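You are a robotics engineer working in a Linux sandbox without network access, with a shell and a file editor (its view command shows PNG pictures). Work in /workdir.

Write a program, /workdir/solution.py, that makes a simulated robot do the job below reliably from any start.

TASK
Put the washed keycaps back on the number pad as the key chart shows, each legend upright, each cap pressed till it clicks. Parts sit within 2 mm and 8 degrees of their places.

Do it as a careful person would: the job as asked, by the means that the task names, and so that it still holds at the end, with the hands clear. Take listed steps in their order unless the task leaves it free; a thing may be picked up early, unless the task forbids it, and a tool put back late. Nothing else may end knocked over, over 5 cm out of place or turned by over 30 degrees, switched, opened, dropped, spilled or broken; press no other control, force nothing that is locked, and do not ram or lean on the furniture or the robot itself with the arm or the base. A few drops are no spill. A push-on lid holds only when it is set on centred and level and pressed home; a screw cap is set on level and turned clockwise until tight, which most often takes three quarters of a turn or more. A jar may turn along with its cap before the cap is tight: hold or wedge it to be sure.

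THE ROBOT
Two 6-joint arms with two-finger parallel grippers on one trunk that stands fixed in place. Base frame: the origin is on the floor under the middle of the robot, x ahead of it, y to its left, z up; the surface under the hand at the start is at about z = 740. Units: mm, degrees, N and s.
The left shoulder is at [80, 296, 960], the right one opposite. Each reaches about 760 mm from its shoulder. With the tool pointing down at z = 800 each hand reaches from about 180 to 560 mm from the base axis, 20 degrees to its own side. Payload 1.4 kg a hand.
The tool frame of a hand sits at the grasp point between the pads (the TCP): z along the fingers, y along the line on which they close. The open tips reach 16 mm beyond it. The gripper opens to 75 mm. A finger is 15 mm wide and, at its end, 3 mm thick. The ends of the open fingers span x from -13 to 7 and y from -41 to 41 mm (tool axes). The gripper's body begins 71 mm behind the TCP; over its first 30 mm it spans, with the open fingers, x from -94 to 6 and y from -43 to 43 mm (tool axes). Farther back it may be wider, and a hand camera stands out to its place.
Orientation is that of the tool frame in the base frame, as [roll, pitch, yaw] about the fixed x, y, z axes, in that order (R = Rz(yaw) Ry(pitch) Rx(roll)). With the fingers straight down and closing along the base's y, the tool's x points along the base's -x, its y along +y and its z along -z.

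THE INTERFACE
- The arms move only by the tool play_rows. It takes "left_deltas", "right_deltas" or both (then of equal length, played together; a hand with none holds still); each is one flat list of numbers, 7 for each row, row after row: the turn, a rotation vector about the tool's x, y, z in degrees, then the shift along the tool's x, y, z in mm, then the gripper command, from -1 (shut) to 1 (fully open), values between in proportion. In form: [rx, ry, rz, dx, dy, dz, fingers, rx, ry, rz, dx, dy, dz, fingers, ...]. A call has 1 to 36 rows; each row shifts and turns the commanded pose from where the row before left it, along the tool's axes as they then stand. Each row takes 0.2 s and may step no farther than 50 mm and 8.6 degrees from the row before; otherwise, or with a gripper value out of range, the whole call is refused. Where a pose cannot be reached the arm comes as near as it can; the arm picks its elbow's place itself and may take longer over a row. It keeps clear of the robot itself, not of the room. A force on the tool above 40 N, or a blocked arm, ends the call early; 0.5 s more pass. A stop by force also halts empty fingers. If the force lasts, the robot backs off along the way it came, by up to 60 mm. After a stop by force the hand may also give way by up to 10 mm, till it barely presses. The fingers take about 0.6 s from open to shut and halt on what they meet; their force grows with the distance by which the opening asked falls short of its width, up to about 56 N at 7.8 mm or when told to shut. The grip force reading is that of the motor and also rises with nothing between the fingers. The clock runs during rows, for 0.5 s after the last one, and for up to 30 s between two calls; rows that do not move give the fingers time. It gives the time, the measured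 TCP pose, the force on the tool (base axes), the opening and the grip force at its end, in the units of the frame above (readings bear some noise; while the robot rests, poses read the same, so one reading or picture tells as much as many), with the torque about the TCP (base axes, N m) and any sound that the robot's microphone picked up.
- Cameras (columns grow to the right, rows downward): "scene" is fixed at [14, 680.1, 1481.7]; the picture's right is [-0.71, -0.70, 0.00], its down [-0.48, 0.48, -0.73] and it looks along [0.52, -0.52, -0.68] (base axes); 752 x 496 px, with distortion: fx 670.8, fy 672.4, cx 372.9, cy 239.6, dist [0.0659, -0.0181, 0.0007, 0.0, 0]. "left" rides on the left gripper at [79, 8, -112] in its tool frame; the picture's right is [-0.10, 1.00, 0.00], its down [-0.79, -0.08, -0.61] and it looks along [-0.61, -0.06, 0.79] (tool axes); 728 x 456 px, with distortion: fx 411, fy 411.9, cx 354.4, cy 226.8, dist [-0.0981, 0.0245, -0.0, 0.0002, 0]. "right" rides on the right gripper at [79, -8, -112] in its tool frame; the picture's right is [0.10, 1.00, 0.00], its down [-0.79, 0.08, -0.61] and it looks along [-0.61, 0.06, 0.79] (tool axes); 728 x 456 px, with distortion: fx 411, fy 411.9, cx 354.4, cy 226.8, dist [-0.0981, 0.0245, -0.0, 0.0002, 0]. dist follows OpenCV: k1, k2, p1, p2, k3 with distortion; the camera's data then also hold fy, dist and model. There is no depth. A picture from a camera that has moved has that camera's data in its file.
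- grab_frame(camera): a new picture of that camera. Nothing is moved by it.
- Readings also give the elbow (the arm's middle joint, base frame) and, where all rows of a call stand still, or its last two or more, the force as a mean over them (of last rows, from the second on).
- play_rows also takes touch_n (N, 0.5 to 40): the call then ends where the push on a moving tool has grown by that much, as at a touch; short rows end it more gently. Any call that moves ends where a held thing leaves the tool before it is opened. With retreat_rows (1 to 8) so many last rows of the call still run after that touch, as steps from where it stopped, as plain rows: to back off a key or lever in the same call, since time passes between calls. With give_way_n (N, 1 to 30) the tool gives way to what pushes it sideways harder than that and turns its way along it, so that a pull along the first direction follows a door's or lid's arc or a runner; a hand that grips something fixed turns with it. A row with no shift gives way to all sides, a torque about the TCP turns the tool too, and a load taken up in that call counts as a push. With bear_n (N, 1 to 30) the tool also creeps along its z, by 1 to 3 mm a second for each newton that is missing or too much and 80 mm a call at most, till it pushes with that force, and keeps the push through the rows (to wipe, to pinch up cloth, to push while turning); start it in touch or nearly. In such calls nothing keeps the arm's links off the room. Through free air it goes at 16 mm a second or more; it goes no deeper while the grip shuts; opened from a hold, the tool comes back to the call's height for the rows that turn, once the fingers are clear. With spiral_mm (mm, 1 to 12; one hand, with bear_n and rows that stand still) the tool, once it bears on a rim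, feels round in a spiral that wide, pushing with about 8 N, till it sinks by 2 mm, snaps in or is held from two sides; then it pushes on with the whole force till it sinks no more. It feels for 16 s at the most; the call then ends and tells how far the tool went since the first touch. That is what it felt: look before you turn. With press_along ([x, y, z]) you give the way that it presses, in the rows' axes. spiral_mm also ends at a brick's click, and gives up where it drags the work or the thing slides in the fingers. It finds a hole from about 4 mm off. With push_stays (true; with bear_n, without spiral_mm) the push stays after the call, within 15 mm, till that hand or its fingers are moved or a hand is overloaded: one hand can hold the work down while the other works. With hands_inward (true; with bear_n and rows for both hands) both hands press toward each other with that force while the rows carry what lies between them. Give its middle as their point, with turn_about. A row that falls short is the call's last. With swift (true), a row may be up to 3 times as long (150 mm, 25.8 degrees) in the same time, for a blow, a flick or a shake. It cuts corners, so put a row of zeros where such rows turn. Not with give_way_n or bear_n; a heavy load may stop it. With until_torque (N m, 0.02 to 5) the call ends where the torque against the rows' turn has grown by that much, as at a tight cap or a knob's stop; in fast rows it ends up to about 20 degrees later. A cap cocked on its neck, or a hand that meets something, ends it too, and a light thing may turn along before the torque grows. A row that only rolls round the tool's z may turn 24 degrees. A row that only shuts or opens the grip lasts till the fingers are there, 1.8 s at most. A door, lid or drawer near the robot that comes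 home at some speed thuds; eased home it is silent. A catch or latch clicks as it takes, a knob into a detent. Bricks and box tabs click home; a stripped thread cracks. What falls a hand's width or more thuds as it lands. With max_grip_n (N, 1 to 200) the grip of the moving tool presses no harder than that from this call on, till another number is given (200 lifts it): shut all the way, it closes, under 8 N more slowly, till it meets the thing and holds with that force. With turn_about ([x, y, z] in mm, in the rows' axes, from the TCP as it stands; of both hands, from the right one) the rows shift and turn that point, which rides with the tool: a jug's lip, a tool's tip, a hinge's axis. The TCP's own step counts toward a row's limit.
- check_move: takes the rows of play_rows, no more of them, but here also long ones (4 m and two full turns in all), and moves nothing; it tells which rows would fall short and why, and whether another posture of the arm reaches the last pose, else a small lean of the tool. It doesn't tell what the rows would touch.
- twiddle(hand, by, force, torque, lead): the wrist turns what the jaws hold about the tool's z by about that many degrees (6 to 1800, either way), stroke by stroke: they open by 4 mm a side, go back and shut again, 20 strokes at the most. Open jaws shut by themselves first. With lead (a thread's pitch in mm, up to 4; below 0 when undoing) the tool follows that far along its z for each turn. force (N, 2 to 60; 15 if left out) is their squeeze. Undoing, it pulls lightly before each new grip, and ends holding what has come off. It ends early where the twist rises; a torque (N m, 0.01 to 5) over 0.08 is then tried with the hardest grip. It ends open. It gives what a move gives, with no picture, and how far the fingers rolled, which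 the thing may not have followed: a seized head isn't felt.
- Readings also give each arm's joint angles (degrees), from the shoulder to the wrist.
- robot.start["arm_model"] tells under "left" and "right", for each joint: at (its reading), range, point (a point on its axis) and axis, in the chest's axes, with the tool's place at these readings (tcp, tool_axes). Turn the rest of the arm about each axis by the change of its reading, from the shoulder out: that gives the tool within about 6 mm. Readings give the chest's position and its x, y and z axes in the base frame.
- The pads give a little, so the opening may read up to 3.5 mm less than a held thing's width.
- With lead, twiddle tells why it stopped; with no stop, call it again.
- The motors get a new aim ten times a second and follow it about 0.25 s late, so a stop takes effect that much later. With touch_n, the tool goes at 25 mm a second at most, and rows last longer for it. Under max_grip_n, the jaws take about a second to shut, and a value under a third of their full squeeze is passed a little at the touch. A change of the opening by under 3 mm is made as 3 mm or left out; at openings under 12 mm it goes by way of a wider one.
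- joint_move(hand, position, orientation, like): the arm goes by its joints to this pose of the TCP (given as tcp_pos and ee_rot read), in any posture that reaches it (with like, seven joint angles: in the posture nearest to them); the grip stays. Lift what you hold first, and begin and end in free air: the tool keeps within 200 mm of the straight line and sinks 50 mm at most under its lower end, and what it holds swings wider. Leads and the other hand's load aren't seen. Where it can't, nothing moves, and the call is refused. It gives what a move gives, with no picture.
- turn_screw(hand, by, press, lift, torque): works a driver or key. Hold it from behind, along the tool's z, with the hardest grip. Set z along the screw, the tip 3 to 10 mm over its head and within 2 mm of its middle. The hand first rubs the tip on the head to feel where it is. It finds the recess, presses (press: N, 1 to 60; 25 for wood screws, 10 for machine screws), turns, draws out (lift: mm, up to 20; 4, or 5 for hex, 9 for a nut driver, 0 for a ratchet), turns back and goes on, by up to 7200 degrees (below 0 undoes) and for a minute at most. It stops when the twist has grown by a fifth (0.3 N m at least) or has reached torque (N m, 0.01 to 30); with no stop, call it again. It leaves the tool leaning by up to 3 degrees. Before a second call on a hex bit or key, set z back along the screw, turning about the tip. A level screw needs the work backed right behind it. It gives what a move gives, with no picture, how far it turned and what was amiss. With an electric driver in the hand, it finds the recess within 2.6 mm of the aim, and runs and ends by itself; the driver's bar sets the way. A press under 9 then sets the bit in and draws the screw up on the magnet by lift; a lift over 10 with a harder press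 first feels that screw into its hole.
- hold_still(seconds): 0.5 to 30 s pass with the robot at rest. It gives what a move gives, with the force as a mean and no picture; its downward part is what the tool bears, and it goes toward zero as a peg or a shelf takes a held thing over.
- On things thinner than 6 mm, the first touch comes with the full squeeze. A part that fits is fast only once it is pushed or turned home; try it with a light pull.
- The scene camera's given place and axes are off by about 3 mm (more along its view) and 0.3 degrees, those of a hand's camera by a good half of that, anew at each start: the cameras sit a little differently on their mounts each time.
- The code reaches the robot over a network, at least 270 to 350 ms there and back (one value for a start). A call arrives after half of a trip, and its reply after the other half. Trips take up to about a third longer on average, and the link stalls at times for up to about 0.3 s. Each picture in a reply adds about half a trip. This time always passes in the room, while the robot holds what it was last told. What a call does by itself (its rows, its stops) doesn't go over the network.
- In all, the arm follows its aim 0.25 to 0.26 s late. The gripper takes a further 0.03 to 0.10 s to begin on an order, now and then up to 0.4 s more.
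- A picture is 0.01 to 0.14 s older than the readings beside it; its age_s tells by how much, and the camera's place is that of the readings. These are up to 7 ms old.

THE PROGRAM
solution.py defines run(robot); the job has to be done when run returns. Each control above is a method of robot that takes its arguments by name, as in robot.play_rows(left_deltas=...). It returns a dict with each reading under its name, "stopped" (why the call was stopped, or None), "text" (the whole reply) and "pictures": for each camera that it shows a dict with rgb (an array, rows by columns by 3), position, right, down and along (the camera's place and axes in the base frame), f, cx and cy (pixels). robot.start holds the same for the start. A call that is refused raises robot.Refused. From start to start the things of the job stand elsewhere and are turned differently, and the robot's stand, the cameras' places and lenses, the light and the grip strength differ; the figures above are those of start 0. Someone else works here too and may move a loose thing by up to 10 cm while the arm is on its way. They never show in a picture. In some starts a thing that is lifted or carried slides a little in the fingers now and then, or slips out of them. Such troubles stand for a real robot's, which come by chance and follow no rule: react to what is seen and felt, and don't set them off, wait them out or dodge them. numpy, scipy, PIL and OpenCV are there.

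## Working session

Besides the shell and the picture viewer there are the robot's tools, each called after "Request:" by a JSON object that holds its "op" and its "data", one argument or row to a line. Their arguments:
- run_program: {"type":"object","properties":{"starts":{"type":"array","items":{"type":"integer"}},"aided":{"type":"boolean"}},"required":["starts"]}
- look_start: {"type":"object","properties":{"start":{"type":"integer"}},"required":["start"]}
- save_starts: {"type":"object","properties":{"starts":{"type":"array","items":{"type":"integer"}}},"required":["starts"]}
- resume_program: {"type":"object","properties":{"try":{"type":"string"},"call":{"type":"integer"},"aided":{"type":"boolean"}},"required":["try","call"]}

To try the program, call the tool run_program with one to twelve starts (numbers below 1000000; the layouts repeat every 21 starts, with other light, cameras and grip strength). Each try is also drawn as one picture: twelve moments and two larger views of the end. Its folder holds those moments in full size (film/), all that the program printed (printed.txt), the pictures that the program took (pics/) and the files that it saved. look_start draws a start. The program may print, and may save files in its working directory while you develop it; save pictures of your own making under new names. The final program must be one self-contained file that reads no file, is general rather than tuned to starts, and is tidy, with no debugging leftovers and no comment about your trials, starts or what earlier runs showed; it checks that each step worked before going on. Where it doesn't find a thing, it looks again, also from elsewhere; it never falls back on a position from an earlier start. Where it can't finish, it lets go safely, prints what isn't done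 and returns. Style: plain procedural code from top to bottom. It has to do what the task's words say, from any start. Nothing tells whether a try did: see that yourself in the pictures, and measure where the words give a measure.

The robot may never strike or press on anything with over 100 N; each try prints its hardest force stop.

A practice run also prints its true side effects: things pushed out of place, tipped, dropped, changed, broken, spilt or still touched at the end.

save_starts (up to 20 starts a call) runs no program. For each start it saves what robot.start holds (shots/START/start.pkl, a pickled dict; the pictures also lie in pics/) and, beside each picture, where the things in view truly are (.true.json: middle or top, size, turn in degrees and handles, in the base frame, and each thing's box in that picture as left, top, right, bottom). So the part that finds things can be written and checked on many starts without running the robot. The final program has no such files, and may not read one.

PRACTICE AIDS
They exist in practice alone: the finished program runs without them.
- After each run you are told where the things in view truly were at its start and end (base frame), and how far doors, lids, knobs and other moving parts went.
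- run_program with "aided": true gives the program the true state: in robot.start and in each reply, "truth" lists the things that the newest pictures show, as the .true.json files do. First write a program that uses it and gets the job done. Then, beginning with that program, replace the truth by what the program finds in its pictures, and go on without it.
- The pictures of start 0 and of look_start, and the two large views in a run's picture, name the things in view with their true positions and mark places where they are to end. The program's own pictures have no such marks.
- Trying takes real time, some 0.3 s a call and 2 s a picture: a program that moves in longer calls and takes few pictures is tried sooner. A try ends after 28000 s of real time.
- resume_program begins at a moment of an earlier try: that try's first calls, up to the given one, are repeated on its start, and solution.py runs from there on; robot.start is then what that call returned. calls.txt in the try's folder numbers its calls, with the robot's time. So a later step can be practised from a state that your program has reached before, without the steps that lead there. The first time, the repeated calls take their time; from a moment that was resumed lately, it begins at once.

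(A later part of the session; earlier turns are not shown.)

```bash
cd /workdir; cat src/h_act.py
```

```text
# ---------------------------------------------------------------- searching the table

def search_area():
    reach = np.min([norm((COARSE - arm_base(hand))[..., :2], axis=2) for hand in HANDS], axis=0)
    return 1.0 * ((reach < 760) & (COARSE[..., 0] > 220) & (abs(COARSE[..., 1] - 80) < 500))


def survey_views():
    """Poses from which to look over the table, and how well each shows each part of it."""
    views = []
    for hand in HANDS:
        picture, mount = S.robot.start["pictures"][hand], pose(MOUNT[hand])
        shown = ~outline_mask(picture, apply(inv(mount), gripper_model(75)[0]), 15)
        shown = np.pad(shown[20:-20, 20:-20], 20)
        for inward in range(-24, 41, 8):
            for radius, tilt in ((280, -15), (400, -5), (485, 14), (500, 28)):
                T = over_table(hand, -inward if hand == "left" else inward, radius, tilt, 115)
                points = apply(inv(T @ mount), COARSE)
                sharpness = np.clip((470 - norm(points, axis=2)) / 200, 0, 1)
                views.append(SimpleNamespace(hand=hand, T=T, shows=sampled(picture, shown, points) * sharpness))
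    return views


def views_in_reach():
    return [view for view in S.views if strain(view.hand, view.T) < np.inf]


def look_from(view):
    travel(view.hand, view.T, 75)
    look(view.hand)
    S.unknown *= 1 - 0.85 * view.shows


def look_at(hand, place):
    """Look from where this hand sees a place on the table best."""
    near = norm(COARSE[..., :2] - place, axis=2) < 90
    look_from(max((view for view in views_in_reach() if view.hand == hand), key=lambda view: view.shows[near].sum()))


def explore():
    """Look where most is still unknown; False if no view would show much."""
    def worth(view):
        return (view.shows * S.unknown).sum() * (0.6 if view.hand in S.parked else 1)

    view = max(views_in_reach(), key=lambda view: worth(view) / (1 + norm(view.T[:3, 3] - S.read[view.hand][:3, 3]) / 800))
    print("EXPLORE", view.hand, view.T[:3, 3], "worth %.0f" % worth(view), "caps", len(S.caps))  #DEV
    if worth(view) < 12:
        return False
    look_from(view)
    return True


def find_pad():
    """Look for the pad: first where it was last seen, or else in the middle of the table."""
    place = pad_pose()[:2, 3] if S.state[PAD_STATE].any() else COARSE[S.unknown > 0][:, :2].mean(0)
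    look_at("left", place)
    S.unknown[norm(COARSE[..., :2] - place, axis=2) < 200] += 0 if S.pad_found else 1
    while not S.pad_found and explore():
        pass


def look_closely(place, hands=HANDS):
    hand, T = close_view(place, hands)
    if hand is None:
        return None
    travel(hand, T, 75)
    return look(hand)


def view_pad(hand):
    """Look at the whole pad from above. Gives the picture if the pad was found in it."""
    picture = look_closely(pad_pose()[:3, 3], [hand])
    return None if S.pad_seen is None else picture


def find_caps_missing():
    while sum(cap.distance < 450 for cap in S.caps) < len(KEYS) - len(S.seated) and explore():
        pass


def survey():
    """Find the pad with both hands' cameras, and note how it looks while it is bare."""
    find_pad()
    for hand in ("left", "right") if S.pad_found else ():
        picture = view_pad(hand)
        if picture is not None and S.pad_before is None:
            S.pad_before = pad_from_above(hand, picture)


# ---------------------------------------------------------------- handling a cap

def holding(hand):
    """Is the cap still between the fingers? If not, lift them clear and have it looked for."""
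    if S.held is not None and (S.reading[hand + "_width"] < 9 or "left the tool" in S.reading["text"]):
        print("   DROPPED", S.held.key, true_of_key(S.held.key))  #DEV
        S.held.T = tool_pose(hand) @ shift(*TIP)
        S.mislaid, S.held = S.held, None
        lose(S.mislaid, S.mislaid.T)
        rise(hand, 25)
    return S.held is not None


def hover_over(cap, grasp):
    """Look at a cap from just above until it is clear how to take it. Gives that grasp."""
    for _ in range(3):
        print("  hover", cap.key, grasp.hand, grasp.turned, grasp.tilt, "cost %.1f" % grasp.cost, cap.T[:2, 3], "yaw %.0f" % yaw_of(cap.T), cap.roll, grasp.release)  #DEV
        S.tries[cap.key, grasp.hand, grasp.turned, grasp.tilt] += 1
        travel(grasp.hand, shift(0, 0, 32) @ cap.T @ grasp.grip, wide_opening(cap, grasp.turned))
        key, turns = cap.key, set(upright_turns(cap))
        look(grasp.hand)
        if is_listed(cap) and cap.seen is None and not cap.roll:
            lose(cap, cap.T)
        if not is_listed(cap) or cap.key != key:
            return None
        if turns == set(upright_turns(cap)) and easiest(cap, cap.T, obstacles(3, cap), [grasp]):
            return grasp
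        grasp = best_grasp(cap)
        if grasp is None:
            break
    return None


def is_held_high(cap):
    """Is the cap held level and so high on its sides that the fingers will fit between the keys?"""
    ahead, aside, height = apply(cap.grip, TIP)
    return cap.seen is not None and 7.8 < height < 10.2 and abs(ahead + aside) < 3 and abs(cap.grip[2, 1]) < 0.1


def pick(cap, grasp):
    """Take a cap from the mat, checking in pictures where the fingers stand and then how they hold it."""
    hand, along, lift, excess = grasp.hand, flat(0, 0, grasp.turned, 0), 0, 0
    opening, aim = wide_opening(cap, grasp.turned), apply(inv(along) @ grasp.grip, TIP)
    for attempt in range(7):
        reach(hand, shift(0, 0, lift - excess) @ cap.T @ grasp.grip, 9, (1.3, 1.5, 0.6) if grasp.direct else (1.6, 1.8, 1.1))
        look(hand)
        if cap.roll and cap.seen is None:
            cap.seen = inv(camera_pose(hand)) @ cap.T
        if not is_listed(cap) or cap.seen is None:
            break
        lift = np.clip((camera_pose(hand) @ cap.seen)[2, 3] - TABLE_Z, -4, 4)
        tip = apply(inv(S.mount[hand] @ cap.seen @ along), TIP)
        twist = wrap(yaw_of(inv(cap.T @ along) @ tool_pose(hand)) - 180)
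        print("  at cap", tip - aim, "twist %.1f lift %.1f" % (twist, lift))  #DEV
        miss = np.r_[tip - aim + (0, 0, excess), twist] / ((2, 2.2, 0.9, 4) if grasp.direct else (2.5, 2.7, 1.9, 5))
        if abs(miss).max() > 1 + 0.1 * attempt:
            continue
        send(hand, [0], max_grip_n=FIRM)
        if S.reading[hand + "_width"] > 9:
            R = (inv(cap.T @ along) @ tool_pose(hand))[:3, :3]
            cap.grip, cap.mark = squared(along @ frame(R, tip - R @ TIP)), None
            print("  GRIP h %.1f felt %.1f" % (tip[2], felt_height(hand, cap)), S.reading[hand + "_finger_force"])  #DEV
            see_held(hand, snapshot(hand), cap, [own_gripper(hand)])
            if attempt > 4 or cap.roll or (is_held_high(cap) if grasp.direct else felt_height(hand, cap) < 10):
                forget(cap)
                S.held = cap
                break
            excess = np.clip(0.7 * (felt_height(hand, cap) - tip[2]), -1.5, 1.5)
        send(hand, [opening])
    rise(hand, 22)
    if cap.roll and is_listed(cap):
        lose(cap, cap.T)
    return holding(hand)


def let_go(hand, opening):
    ease_off(hand)
    send(hand, [min(opening, 75)])
    S.held, S.opening[hand] = None, S.reading[hand + "_width"]
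    rise(hand, 30)


def set_down(hand, release=None):
    """Stand the held cap on a free place of the mat, turned for the next grasp; with a new tilt, roll it over."""
    cap = S.held
    for _ in range(3):
        place = set_down_place(cap, hand, cap.grip, obstacles(4), release)[1]
        if place is None:
            place, release = cap.T, None
        print("  set down", cap.key, hand, place[:2, 3], "yaw %.0f" % yaw_of(place), release)  #DEV
        travel(hand, shift(0, 0, 22) @ place @ rolled(cap, cap.grip, release))
        if not holding(hand):
            return
        look(hand)
        if all(norm((other.T - place)[:2, 3]) > 30 for other in S.caps):
            break
    lower(hand, place @ rolled(cap, cap.grip, release), 6)
    if not holding(hand):
        return
    let_go(hand, S.reading[hand + "_width"] + 22)
    if cap.roll:
        lose(cap, place)
        look_closely(place[:3, 3])
    else:
        cap.T, cap.distance = place, 200
        S.caps.append(cap)


def rake(cap, way):
    """Draw a cap that is too far out to be gripped nearer, pressing lightly on it with the shut fingers."""
    for height in (45, 30):
        print("  RAKE", cap.key, way.hand, "cost %.1f" % way.cost, cap.T[:2, 3], apply(way.T, TIP), way.T[:3, 2], true_of_key(cap.key))  #DEV
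        travel(way.hand, shift(0, 0, height) @ way.T, 0)
        look(way.hand)
        hand, way = way.hand, best_rake(cap) if is_listed(cap) else None
        if way is None or way.hand != hand:
            return
    reach(hand, shift(0, 0, 14) @ way.T, 10, (2, 2, 4))
    lower(hand, way.T, 6)
    steps = [way.way * part - (0, 0, min(8 + 50 * part, 18)) for part in np.linspace(0.06, 1, 13)]
    play(hand, [joints_for(hand, shift(*step) @ way.T) for step in steps])
    rise(hand, 35)
    lose(cap, cap.T)
    look_closely(cap.T[:3, 3] + way.way)


# ---------------------------------------------------------------- seating a cap

def is_due(key):
    """Each row is filled from the right, because between two seated caps the opening fingers would jam."""
    return all(other in S.seated or S.tries[other] >= MOST_TRIES for other, (row, column) in CHART.items()
               if column < CHART[key][1] and abs(row - CHART[key][0]) < 1)


def can_seat(hand):
    """If the held cap is known for sure and held so that this hand can seat it, turn its frame upright."""
    cap = S.held
    if not (cap.key and is_due(cap.key) and is_held_high(cap) and is_sure(cap) and S.pad_found):
        return False
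    for turned in upright_turns(cap):
        grip = flat(0, 0, -turned, 0) @ cap.grip
        if abs(wrap(yaw_of(grip) - 180)) < 20 and strain(hand, pad_pose() @ seat(cap.key) @ grip) < np.inf:
            cap.grip, cap.doubt = grip, np.roll(cap.doubt, -turned // 90, axis=1)
            cap.T, cap.mark = cap.T @ flat(0, 0, turned, 0), turn((0, 0, -turned))[:2, :2] @ cap.mark
            return True
    return False


def off_seat(hand):
    """Look, and tell how the held cap is turned and shifted from its seat."""
    look(hand)
    if S.pad_seen is None:
        return None
    off = six(inv(S.held.grip @ S.mount[hand] @ S.pad_seen @ seat(S.held.key)))
    print("  off seat", off, "F", S.reading[hand + "_force"], true_of_key(S.held.key))  #DEV
    return off


def takes_stem(hand):
    """Under a light push, has the held cap sunk as deep as only its socket allows? Distance is hard to see."""
    known = S.state, S.doubt.copy()
    off = off_seat(hand)
    S.state, S.doubt = known
    if off is None:
        return False
    ray = inv(S.pad_seen @ seat(S.held.key))[:3, 3]
    ray, miss = ray / norm(ray), off[3:] + (0, 0, 2.0)
    return abs(miss @ ray) < 3 and norm(np.cross(miss, ray)) < 1.3


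def click(hand):
    """Press harder and harder until a click is heard."""
    for force in (14, 20, 27):
        if "snap" in push(hand, force):
            print("  clicked at", force)  #DEV
            return True
        if S.reading["stopped"]:
            break
    return False


def seat_cap(hand):
    """Set the held cap on its stem and press it till it clicks. The cap stays in the hand if it misses the stem."""
    cap = S.held
    above = lambda height: pad_pose() @ shift(-0.2, 0, height) @ seat(cap.key) @ cap.grip
    travel(hand, above(25))
    mishap(hand)  #DEV
    if holding(hand):
        look(hand)
    for attempt in range(7):
        if not holding(hand) or not can_seat(hand):
            return
        reach(hand, above(16), 7, (0.8, 0.7, 2))
        off = off_seat(hand) if holding(hand) else None
        if (off is None or not is_held_high(cap) or norm(off[3:5] + (0.2, 0)) > 1.1 + 0.12 * attempt
                or norm(off[:3]) > 4 + 0.3 * attempt):
            continue
        clicked = "snap" in lower(hand, above(0), 7, FIRM)
        if clicked or holding(hand) and takes_stem(hand):
            clicked = clicked or click(hand)
            let_go(hand, max(S.reading[hand + "_width"], 13) + 3.3)
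            cap.T = pad_pose()
            if clicked:
                confirm(hand, cap, True)
            else:
                S.mislaid = cap
            return
        print("  NOT SEATED")  #DEV
        if holding(hand):
            ease_off(hand)
            rise(hand, 24)


def confirm(hand, cap, clicked):
    """Check from above that a pressed cap stands on its stem, and note how the pad looks with it."""
    S.seated.add(cap.key)
    picture = view_pad(hand)
    print("  SEATED", cap.key, picture is not None and sits_on_stem(picture, cap.key), "clicked", clicked, S.match, true_of_key(cap.key))  #DEV
    if picture is None:
        S.pad_before = None
    elif sits_on_stem(picture, cap.key) or clicked and not stem_shows(picture, cap.key):
        S.pad_before = pad_from_above(hand, picture)
    else:
        S.seated.remove(cap.key)
        S.mislaid = cap


def press_from_above(cap):
    """Click a cap that sits loosely on its stem, with the tips of the shut fingers."""
    grasp = seating_grasps(cap.key)[0]
    hand, above = grasp.hand, lambda height: pad_pose() @ seat(cap.key) @ grip_pose(grasp.tilt, 0, CAP_HEIGHT + height)
    travel(hand, above(22), 0)
    for _ in range(2):
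        look(hand)
        reach(hand, above(9), 7, (1.2, 1.2, 2))
    clicked = "snap" in lower(hand, above(0), 7) or click(hand)
    print("  PRESSED", cap.key, clicked)  #DEV
    ease_off(hand)
    rise(hand, 30)
    confirm(hand, cap, clicked)


def lift_off(cap, pinch):
    """Take a stray cap off the pad and lay it on the mat."""
    hand = pinch.hand
    print("  PINCH", hand, pinch.yaw, pinch.tilt, pinch.opening, apply(pinch.T, TIP), true_of_key(cap.key))  #DEV
    S.tries[hand, pinch.yaw // 45] += 1
    on_pad = inv(pad_pose()) @ pinch.T
    travel(hand, shift(0, 0, 22) @ pinch.T, pinch.opening)
    look(hand)
    reach(hand, pad_pose() @ on_pad, 20, (2, 2, 0.8))
    send(hand, [0] * 4, max_grip_n=GENTLE)
    S.held = new_cap(cap.kind, ON_SIDE, pad_pose())
    S.held.grip, S.held.mark = grip_pose(pinch.tilt, -5, 14), None
    if holding(hand):
        rise(hand, 25)
    if holding(hand):
        set_down(hand)


def recover():
    """Deal with a cap that left the hand unseated: on its stem, elsewhere on the pad, or on the mat."""
    cap, S.mislaid = S.mislaid, None
    S.tries["mislaid"] += 1
    hand = S.pad_before.hand if S.pad_before else "left"
    picture = view_pad(hand)
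    if picture is not None and cap.key and sits_on_stem(picture, cap.key):
        return press_from_above(cap)
    points = stray_points(pad_from_above(hand, picture), S.pad_before) if picture and S.pad_before else None
    pinch = None if points is None else best_pinch(points)
    if pinch is not None:
        return lift_off(cap, pinch)
    lose(cap, cap.T)
    look_closely(cap.T[:3, 3])


# ---------------------------------------------------------------- the job

ORDER = (None, "-", "*", "/", "Num", "+", "9", "8", "7", "6", "5", "4", "Enter", "3", "2", "1", ".", "0")
MOST_TRIES = 16


def handle(cap, grasp):
    """Take a cap and seat it; if it cannot be seated yet, stand it on a better place."""
    print("CAP", cap.key, "time %.0f" % S.reading["time_s"], true_of_key(cap.key))  #DEV
    grasp = hover_over(cap, grasp)
    if grasp is not None and pick(cap, grasp) and can_seat(grasp.hand):
        seat_cap(grasp.hand)
    if S.held is not None:
        set_down(grasp.hand, grasp.release)


def move_next_cap():
    """Do the next thing that brings a cap nearer to its stem, tipped caps first. False if nothing can be done."""
    name_caps()
    caps = [cap for cap in S.caps if (cap.key or cap.roll) and S.tries[cap.key] < MOST_TRIES * (1 if cap.key else 3)]
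    blocked = []
    for cap in sorted(caps, key=lambda cap: ORDER.index(cap.key)):
        if cap.key and not is_due(cap.key) and all(gap(cap.T, other.T) > 60 for other in blocked):
            continue
        key, grasp = cap.key, best_grasp(cap) if cap.steep or not cap.roll else None
        if grasp is not None:
            handle(cap, grasp)
        elif not cap.steep:
            print("  closer look for", cap.key, cap.roll, cap.T[:2, 3])  #DEV
            look_closely(cap.T[:3, 3])
            cap.steep = True
        elif (way := best_rake(cap)) is not None:
            rake(cap, way)
        else:
            print("  no grasp for", cap.key, cap.roll, cap.T[:2, 3])  #DEV
            blocked.append(cap)
            continue
        S.tries[key] += 1
        return True
    return False


def work():
    """Seat the caps one by one. When none can be taken, search the table anew; in the end go on without those missing."""
    searches = 0
    while any(key not in S.seated and S.tries[key] < MOST_TRIES for key in KEYS):
        checkpoint()  #DEV
        if len(S.seated) >= STOP_AFTER:  #DEV
            break  #DEV
        if not S.pad_found:
            find_pad()
        if S.pad_found and S.mislaid is not None and S.tries["mislaid"] < 25:
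            recover()
            continue
        find_caps_missing()
        if S.pad_found and move_next_cap() or explore():
            continue
        searches += 1
        if searches < 3:
            S.unknown = search_area()
        else:
            S.tries.update({key: MOST_TRIES for key in KEYS if is_due(key)})
```

```bash
cd /workdir; cat src/g_plan.py src/e_legend.py
```

```text
# ---------------------------------------------------------------- planning

JOINT_LOW = np.array([-100, -60, 28, -82, 25, -112])
JOINT_HIGH = np.array([100, 112, 165, 82, 155, 112])
TRUNK_X = 205
GRIP_HEIGHT, LOW_GRIP, FINGER_WIDTH = 9.0, 6.0, 11.7
WALL = 1000


def cells(points):
    return np.clip(((points[..., :2] - MAP[0, 0, :2]) / CELL).round().astype(int), 0, np.array(MAP.shape[:2]) - 1)


def height_map(solids):
    heights = np.zeros(MAP.shape[:2], np.float32)
    for solid in sorted(solids, key=lambda solid: solid[:, 2].max()):
        outline = cv2.convexHull(cells(solid)[:, ::-1].astype(np.int32))
        cv2.fillConvexPoly(heights, outline, solid[:, 2].max() - TABLE_Z)
    return heights


def obstacles(margin, without=None):
    """A map of how high things stand on the table. Wide areas at the back where no mat was seen count as walls."""
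    pad = pad_pose()
    unseen = ~S.bare & (MAP[..., 0] > 600) & (norm(MAP - pad[:3, 3], axis=2) > 80)
    walls = cv2.morphologyEx(unseen.astype(np.uint8), cv2.MORPH_OPEN, np.ones((25, 25), np.uint8))
    solids = [model_of(cap, cap.T)[0][0] for cap in S.caps if cap is not without]
    solids += [apply(pad, block((5, 0), (63, 47), (63, 47), 0, PLATE_Z)),
               apply(pad, block((0, 0), (48, 38), (48, 38), 0, SEAT_Z + CAP_HEIGHT))]
    disc = lambda radius: cv2.getStructuringElement(cv2.MORPH_ELLIPSE, (2 * round(radius / CELL) + 1,) * 2)
    return cv2.dilate(height_map(solids), disc(margin)), cv2.dilate(walls, disc(12))


def along_edges(solids):
    solids = np.asarray(solids)
    parts = np.linspace(0, 1, 6)[:, None, None, None]
    return (solids[:, EDGES[:, 0]] * parts + solids[:, EDGES[:, 1]] * (1 - parts)).reshape(-1, 3)


@cache
def hand_points(hand, opening):
    """Points on the fingers, the gripper's body, the wrist and the camera, in the tool frame."""
    return along_edges([*gripper_model(opening)[0][:4], block((-44, 0), (50, 48), (50, 48), -101, -62),
                        block((-44, 0), 36, 36, -190, -101), apply(pose(MOUNT[hand]), block((0, 0), 23, 23, -25, 2))])


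def clearance(points, room):
    """How far the lowest of these points stays above what is under it. The wall at the back leans away."""
    heights, walls = room
    above = points[:, 2] - TABLE_Z
    if walls[tuple(cells(points - np.outer(above, (0.25, 0, 0))).T)].any():
        return -WALL
    return (above - heights[tuple(cells(points).T)]).min()


def strain(hand, T):
    """How awkward the arm's posture is with the tool at T; infinite where it cannot get there."""
    q = inverse(hand, T)
    if (q > JOINT_LOW - 15).all() and (q < JOINT_HIGH + 15).all():
        q = joints_for(hand, T)
    if (q < JOINT_LOW).any() or (q > JOINT_HIGH).any() or (forward(hand, q)[0] @ S.mount[hand])[0, 3] < TRUNK_X:
        return np.inf
    return np.square([q[5] / 90, (q[4] - 90) / 45, max(55 - q[2], 0) / 12, max(abs(q[3]) - 60, 0) / 20]).sum()


def wide_opening(cap, turned):
    return round(np.ptp(model_of(cap, flat(0, 0, -turned))[0][..., 1]) + 17)


def heel(tilt):
    """How far the fingers' other corners lie below their tips when the tool leans inwards."""
    return FINGER_WIDTH * np.sin(np.radians(max(-tilt, 0)))


def new_grasp(hand, turned, tilt, cost=0, ahead=0, direct=False, release=None):
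    """A direct grasp holds the cap high, to seat it; others hold it low, to move it or, by a change of tilt, roll it."""
    low = ahead - 6 * (1 - tilt / 45), LOW_GRIP + heel(tilt)
    grip = flat(0, 0, turned, 0) @ grip_pose(tilt, *((0, GRIP_HEIGHT) if direct else low))
    return SimpleNamespace(hand=hand, turned=turned, tilt=tilt, cost=cost, grip=grip, direct=direct, release=release)


def seating_grasps(key, turns=(0,)):
    """The grasps with which a cap can be set on this key's stem, easiest first."""
    found = []
    for hand, tilt in product(HANDS, (20, 24, 28, 32, 36)):
        cost = strain(hand, pad_pose() @ seat(key) @ grip_pose(tilt, 0, GRIP_HEIGHT)) + abs(tilt - 28) / 10
        found += [new_grasp(hand, turned, tilt, cost, direct=True) for turned in turns if cost < np.inf]
    return sorted(found, key=lambda grasp: grasp.cost)


def rolling_grasps(cap, hand):
    """Groups of grasps by which a tipped cap can be rolled a quarter turn towards standing upright."""
    forwards, backwards = ((45, -28), (41, -30), (36, -35)), ((-28, 45), (-24, 46), (-18, 48))
    ways = [(0, forwards), (180, backwards)]
    if cap.roll == ON_TOP:
        ways = product(range(0, 360, symmetry(cap.kind, cap.roll)), (forwards, backwards))
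    return [[new_grasp(hand, turned, tilt, i / 2, release=release) for i, (tilt, release) in enumerate(tilts)]
            for turned, tilts in ways]


def moving_grasps(skews, aheads, hand):
    """Groups of grasps by which a cap can be moved; one that stands askew is turned as the fingers close."""
    return [[new_grasp(hand, turned + skew, tilt, 3 + abs(tilt - 22) / 15 + abs(skew) / 10 + abs(ahead) / 4, ahead)
             for tilt, skew, ahead in product((-20, -8, 4, 12, 20, 28, 35, 41, 45, 48), skews, aheads)]
            for turned in (0, 90, 180, 270)]


def easiest(cap, T, room, grasps):
    """The easiest of these grasps by which the cap, standing at T, can be taken. Those tried before count less."""
    best = None
    for grasp in grasps:
        cost = grasp.cost + strain(grasp.hand, T @ grasp.grip) + 1.5 * S.tries[cap.key, grasp.hand, grasp.turned, grasp.tilt]
        if cost < (np.inf if best is None else best.cost):
            sight = np.linspace(TIP, MOUNT[grasp.hand][3:], 20)
            points = np.r_[hand_points(grasp.hand, wide_opening(cap, grasp.turned)), sight]
            if clearance(apply(T @ grasp.grip, points), room) > 4:
                best = SimpleNamespace(**dict(vars(grasp), cost=cost))
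    return best


def rolled(cap, grip, tilt):
    """The tool's pose over the place on which it sets the cap down, if it changes to this tilt."""
    if tilt is None:
        return grip
    T = grip_pose(tilt, 0, 0)
    corners = model_of(cap, T @ inv(grip))[0][0]
    return shift(*-corners[:, :2].mean(0), max(-corners[:, 2].min(), heel(tilt) + 2)) @ T


def set_down_place(cap, hand, grip, room, release):
    """The cost and the pose of a free place for a cap held with this grip, from which it can best be taken next."""
    seating = seating_grasps(cap.key, upright_turns(cap)) if cap.key else []
    grip, then = rolled(cap, grip, release), seating[0] if seating else new_grasp(hand, 0, 45)
    free = cv2.distanceTransform((room[0] == 0).astype(np.uint8), cv2.DIST_L2, 3) * CELL * S.bare
    options = []
    for spot in np.array(list(product(range(270, 500, 30), range(-120, 440, 30))), float):
        wide = free[tuple(cells(spot))] - extra_size(cap.kind).max()
        cost = (norm(spot - cap.T[:2, 3]) + norm(spot - pad_pose()[:2, 3])) / 200 + max(35 - wide, 0) / 8
        for T in (flat(*spot, yaw) for yaw in range(0, 360, 20) if wide > 20):
            q = inverse(hand, T @ grip)
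            if (q > JOINT_LOW + 5).all() and (q < JOINT_HIGH - 5).all():
                after = inverse(then.hand, T @ then.grip)
                beyond = np.maximum(JOINT_LOW + 10 - after, after - JOINT_HIGH + 10).max()
                options.append((cost + (q[5] / 90) ** 2 + (after[5] / 90) ** 2 + (10 if beyond > 0 else 0)
                                + (max(60 - min(q[2], after[2]), 0) / 12) ** 2, T))
    best = np.inf, None
    for cost, T in sorted(options, key=lambda option: option[0])[:200]:
        if cost > best[0]:
            break
        if strain(hand, T @ grip) < np.inf and clearance(apply(T @ grip, hand_points(hand, 54)), room) > 1:
            best = min(best, (cost + (0 if easiest(cap, T, room, [then]) else 10), T), key=lambda option: option[0])
    return best


def best_grasp(cap):
    """The grasp that takes the cap straight to its stem or, failing that, to a better place or way up on the mat."""
    room = obstacles(4, cap)
    best = easiest(cap, cap.T, room, seating_grasps(cap.key, upright_turns(cap)) if cap.key else [])
    if best is not None and best.cost < 6:
        return best
    stages = [partial(rolling_grasps, cap)] if cap.roll else []
    stages += [partial(moving_grasps, [0], [0]), partial(moving_grasps, (0, 14, -14, 28, -28), (0, 4, -3))]
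    for stage in stages:
        for grasp in (easiest(cap, cap.T, room, group) for hand in HANDS for group in stage(hand)):
            if grasp is not None:
                grasp.cost += set_down_place(cap, grasp.hand, squared(grasp.grip), room, grasp.release)[0]
                best = grasp if grasp.cost < (np.inf if best is None else best.cost) else best
        if best is not None:
            return best
    return None


def heading_to(hand, place):
    x, y = place[:2] - arm_base(hand)[:2]
    return np.degrees(np.arctan2(y, x))


def best_rake(cap):
    """For a cap too far out to be gripped: a hand, and a pose of its shut fingers on the cap's far edge."""
    room, options = obstacles(4, cap), []
    for hand, skew, side, tilt, beyond in product(HANDS, (0, 20, -20), (90, -90), (30, 40, 50, 55, 60, 63), (20, 16, 12, 8, 4)):
        along = flat(*cap.T[:2, 3], heading_to(hand, cap.T[:3, 3]) + skew)
        R = turn((0, 180 - tilt, 0)) @ turn((0, 0, side))
        T, way = along @ frame(R, (beyond, 0, 11) - R @ (0, 0, TIP[2])), -45 * along[:3, 0]
        cost = strain(hand, T) + tilt / 30 + abs(skew) / 20 + (20 - beyond) * 0.7
        if cost < np.inf and cap.T[0, 3] > 400:
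            lane = np.r_[apply(T, hand_points(hand, 0)), apply(along, [(0, y, 4) for y in (-9, 0, 9)])]
            sight = np.linspace(apply(along, (0, 0, 4)), apply(T, MOUNT[hand][3:]) + (0, 0, 40), 20)
            if clearance(np.vstack([sight] + [lane + way * part for part in np.linspace(0, 1, 5)]), room) > 2:
                options.append(SimpleNamespace(cost=cost, hand=hand, T=T, way=way))
    return min(options, key=lambda option: option.cost, default=None)


def best_pinch(points):
    """A grasp of the thing that covers these points on the pad, with the fingertips just over the stems and keys."""
    heights = cv2.dilate(height_map(placed(pad_pose(), pad_model(S.seated))[0]), np.ones((3, 3), np.uint8))
    room, options = (np.maximum(heights, 3), obstacles(4)[1]), []
    for hand, yaw, tilt in product(HANDS, range(0, 360, 15), (8, 20)):
        along = flat(*points[:, :2].mean(0), yaw)
        T, width = along @ grip_pose(tilt, -5, 0), np.ptp(points @ along[:3, 1])
        opening = min(round(width) + 22, 70)
        floor = -min(clearance(apply(T, hand_points(hand, w)), room) for w in range(opening, int(width) - 12, -5))
        T = shift(0, 0, floor + 1.5) @ T
        cost = strain(hand, T) + floor / 2 + width / 2 + tilt / 10 + 3 * S.tries[hand, yaw // 45]
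        options.append(SimpleNamespace(cost=cost, hand=hand, yaw=yaw, tilt=tilt, T=T, opening=opening))
    return min((option for option in options if option.cost < 100), key=lambda option: option.cost, default=None)


def close_view(place, hands=HANDS):
    """A hand and a pose from which its camera sees a place on the table closely and steeply."""
    options = []
    for hand, tilt in product(hands, (8, -8, 20, 32)):
        T = flat(*place[:2], heading_to(hand, place)) @ grip_pose(tilt, -25 - 2.5 * (tilt - 8), 70)
        if clearance(apply(T, hand_points(hand, 75)), obstacles(4)) > 0:
            options.append((strain(hand, T) / 3 + abs(tilt - 8) / 6 + (hand in S.parked), hand, T))
    return min((option for option in options if option[0] < np.inf), key=lambda option: option[0], default=[None] * 3)[1:]


def way_to(hand, T):
    """Joint angles that lead to a pose over all obstacles, drawing the hand in where the wall is near."""
    ends, (heights, walls) = [S.joints[hand], joints_for(hand, T)], obstacles(14)
    room = np.maximum(heights, CAP_HEIGHT), walls
    points = hand_points(hand, round(S.opening[hand] or S.reading[hand + "_width"]))
    if S.held is not None:
        points = np.r_[points, along_edges(model_of(S.held, inv(S.held.grip))[0])]
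    for radius in (np.inf, 540, 470, 400):
        stops = list(ends)
        for q in ends:
            tool = pose_at(hand, q)
            out = (tool[:3, 3] - arm_base(hand)) * (1, 1, 0)
            if norm(out) > radius:
                stops.insert(-1, joints_for(hand, shift(*out * (radius / norm(out) - 1)) @ tool))
        path = stops[:1]
        for start, end in zip(stops, stops[1:]):
            path += eased(start, end, int((abs(end - start) / (4, 4, 5, 5, 6, 7)).max()) + 2)
        gaps = np.array([clearance(apply(pose_at(hand, q), points), room) for q in path])
        if gaps[1:-1].min() > -WALL:
            break
    lifts = maximum_filter1d(np.where(gaps > -WALL, np.maximum(12 - gaps, 0), 0), 5)
    path = [q + (0, lift / forward(hand, q)[1][5, 1], 0, 0, 0, 0) for q, lift in zip(path, lifts)]
    return path + ends[1:]


def go(hand, T):
    renew_aim(hand)
    S.trim, path = np.zeros(6), way_to(hand, T)
    play(hand, path)
    print("      went", S.read[hand][:3, 3] - forward(hand, path[-1])[0][:3, 3], S.joints[hand] - path[-1])  #DEV


def travel(hand, T, opening=None):
    """Bring a hand to a pose, with the other one out of the way."""
    for other in set(HANDS) - {hand} - S.parked:
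        park(other)
    if opening is not None:
        S.opening[hand] = opening
    go(hand, T)


def over_table(hand, heading, radius, tilt, height):
    return flat(*arm_base(hand)[:2], heading) @ shift(radius, 0, 0) @ grip_pose(tilt, 0, height)


def park(hand):
    go(hand, over_table(hand, 35 if hand == "left" else -35, 280, 0, 200))
    S.parked.add(hand)


# ---------------------------------------------------------------- reading legends

# Each legend as pen strokes, in tenths of a millimetre to the right of and above the cap's middle.
STROKES = {
    "Num": "-49,-15 -49,18 -26,-15 -26,18 | -13,9 -12,-12 -5,-14 4,-13 4,9 | 18,-15 19,8 33,7 33,-15 | 33,7 47,8 49,-15",
    "/": "-7,-36 7,36",
    "*": "-2,15 -2,28 | -17,18 -2,15 12,18 | -11,2 -2,15 7,2",
    "-": "-28,15 30,15",
    "+": "-29,6 29,6 | 0,-23 0,35",
    ".": "0,-28 0,-30",
    "Enter": "-34,14 -51,14 -51,-13 -34,-13 | -51,1 -36,1 | -22,-14 -22,5 -6,5 -6,-14 | 7,12 7,-14 "
             "| 32,-12 20,-12 20,4 32,4 35,-3 20,-3 | 46,-13 46,6 51,7",
    "0": "0,33 13,28 19,10 19,-10 13,-28 0,-33 -13,-28 -19,-10 -19,10 -13,28 0,33",
    "1": "-15,24 3,33 3,-31 | -16,-31 21,-31",
    "2": "-19,21 -9,31 5,31 17,22 13,6 -14,-19 -21,-32 19,-32",
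    "3": "-18,23 -9,32 10,31 19,19 9,1 -2,1 | 9,1 20,-16 14,-30 -7,-33 -20,-22",
    "4": "13,-32 13,32 5,29 -25,-17 22,-17",
    "5": "17,33 -15,33 -17,2 3,7 17,3 22,-16 12,-30 -6,-32 -19,-23",
    "6": "16,25 2,33 -13,27 -20,6 -16,-25 -1,-33 16,-28 19,-8 11,3 -3,4 -20,-5 | -25,-50 25,-50",
    "7": "-19,32 22,32 0,-8 -6,-33",
    "8": "0,2 13,7 19,21 9,33 -9,33 -19,21 -13,7 0,2 15,-4 21,-19 11,-32 -11,-32 -21,-19 -15,-4 0,2",
    "9": "-19,-24 -6,-32 12,-27 20,-2 14,27 0,34 -17,29 -21,9 -11,-4 8,-3 19,8 | -25,-50 25,-50"}
KEYS = list(CHART)
UNLIKELY = 40.0


def drawn_legend(key):
    """A key's legend at four pixels to the millimetre."""
    ink = np.zeros((720, 720), np.uint8)
    for stroke in STROKES[key].split("|"):
        points = np.array([point.split(",") for point in stroke.split()], int) * (4, -4) + 360
        cv2.polylines(ink, [points], False, 255, 30 if key in ("Num", "Enter", "*") else 46)
    ink = cv2.resize(ink, (72, 72), interpolation=cv2.INTER_AREA).astype(np.float32)
    return (ink + ink[::-1, ::-1]) / 2 if key in ("0", "/") else ink


LEGENDS = {key: drawn_legend(key) for key in KEYS}
SHIFTS = np.dstack(np.meshgrid(*[np.arange(-12, 13)] * 2, indexing="ij"))


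def top_face(picture, T, kind):
    """The ink on the top of the cap at T without its shading, how the camera blurs it, and how much it can tell."""
    steps = (23.5 - np.arange(48)) / 4
    points = apply(T, np.dstack([*np.meshgrid(steps, steps, indexing="ij"), np.full((48, 48), LEGEND_Z)]))
    grey = sampled(picture, picture["rgb"].mean(2), points)
    ink, shading = -np.log(grey + 5) if colour_of(kind) == LIGHT else grey, norm(T[:3, 3]) / 30
    pixels = project(picture, points)
    spread = np.c_[pixels[25, 24] - pixels[24, 24], pixels[24, 25] - pixels[24, 24]]
    blur = np.exp(-0.5 * np.square(SHIFTS[4:-4, 4:-4] @ spread.T / 0.8).sum(2)).astype(np.float32)
    return SimpleNamespace(ink=ink - cv2.GaussianBlur(ink, (0, 0), shading), shading=shading, blur=blur,
                           worth=min(abs(np.linalg.det(spread)) * 150, 60))


def likeness(face, key, quarter):
    """How well a face matches a legend turned by so many quarters, at each of the shifts."""
    legend = cv2.filter2D(np.rot90(LEGENDS[key], quarter), -1, face.blur)
    legend -= cv2.GaussianBlur(legend, (0, 0), face.shading)
    return np.maximum(cv2.matchTemplate(legend, face.ink, cv2.TM_CCOEFF_NORMED), 0)


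def legend_shift(face, key, quarter=0, least=0.68):
    """How far from its place on the face the legend appears, ahead and aside; very far if it does not."""
    match = likeness(face, key, quarter)
    S.match = match.max(), SHIFTS.reshape(-1, 2)[match.argmax()] / 4  #DEV
    return SHIFTS.reshape(-1, 2)[match.argmax()] / 4 if match.max() > least else np.full(2, 99.0)


def read_legend(face, kind):
    """For each key and quarter turn: how unlikely it is that the face shows that legend. None if it shows none."""
    doubt = np.full((len(KEYS), 4), np.inf)
    for i, key in enumerate(KEYS):
        for quarter in range(4):
            if colour_of(key) == colour_of(kind) and (np.roll(extra_size(key), quarter) == extra_size(kind)).all():
                doubt[i, quarter] = (face.worth * np.log(1.02 - likeness(face, key, quarter) ** 2)
                                     + 0.35 * np.square(SHIFTS).sum(2)).min()
    i, quarter = divmod(doubt.argmin(), 4)
    return np.minimum(doubt - doubt.min(), UNLIKELY) if norm(legend_shift(face, KEYS[i], quarter)) < 1.5 else None
```

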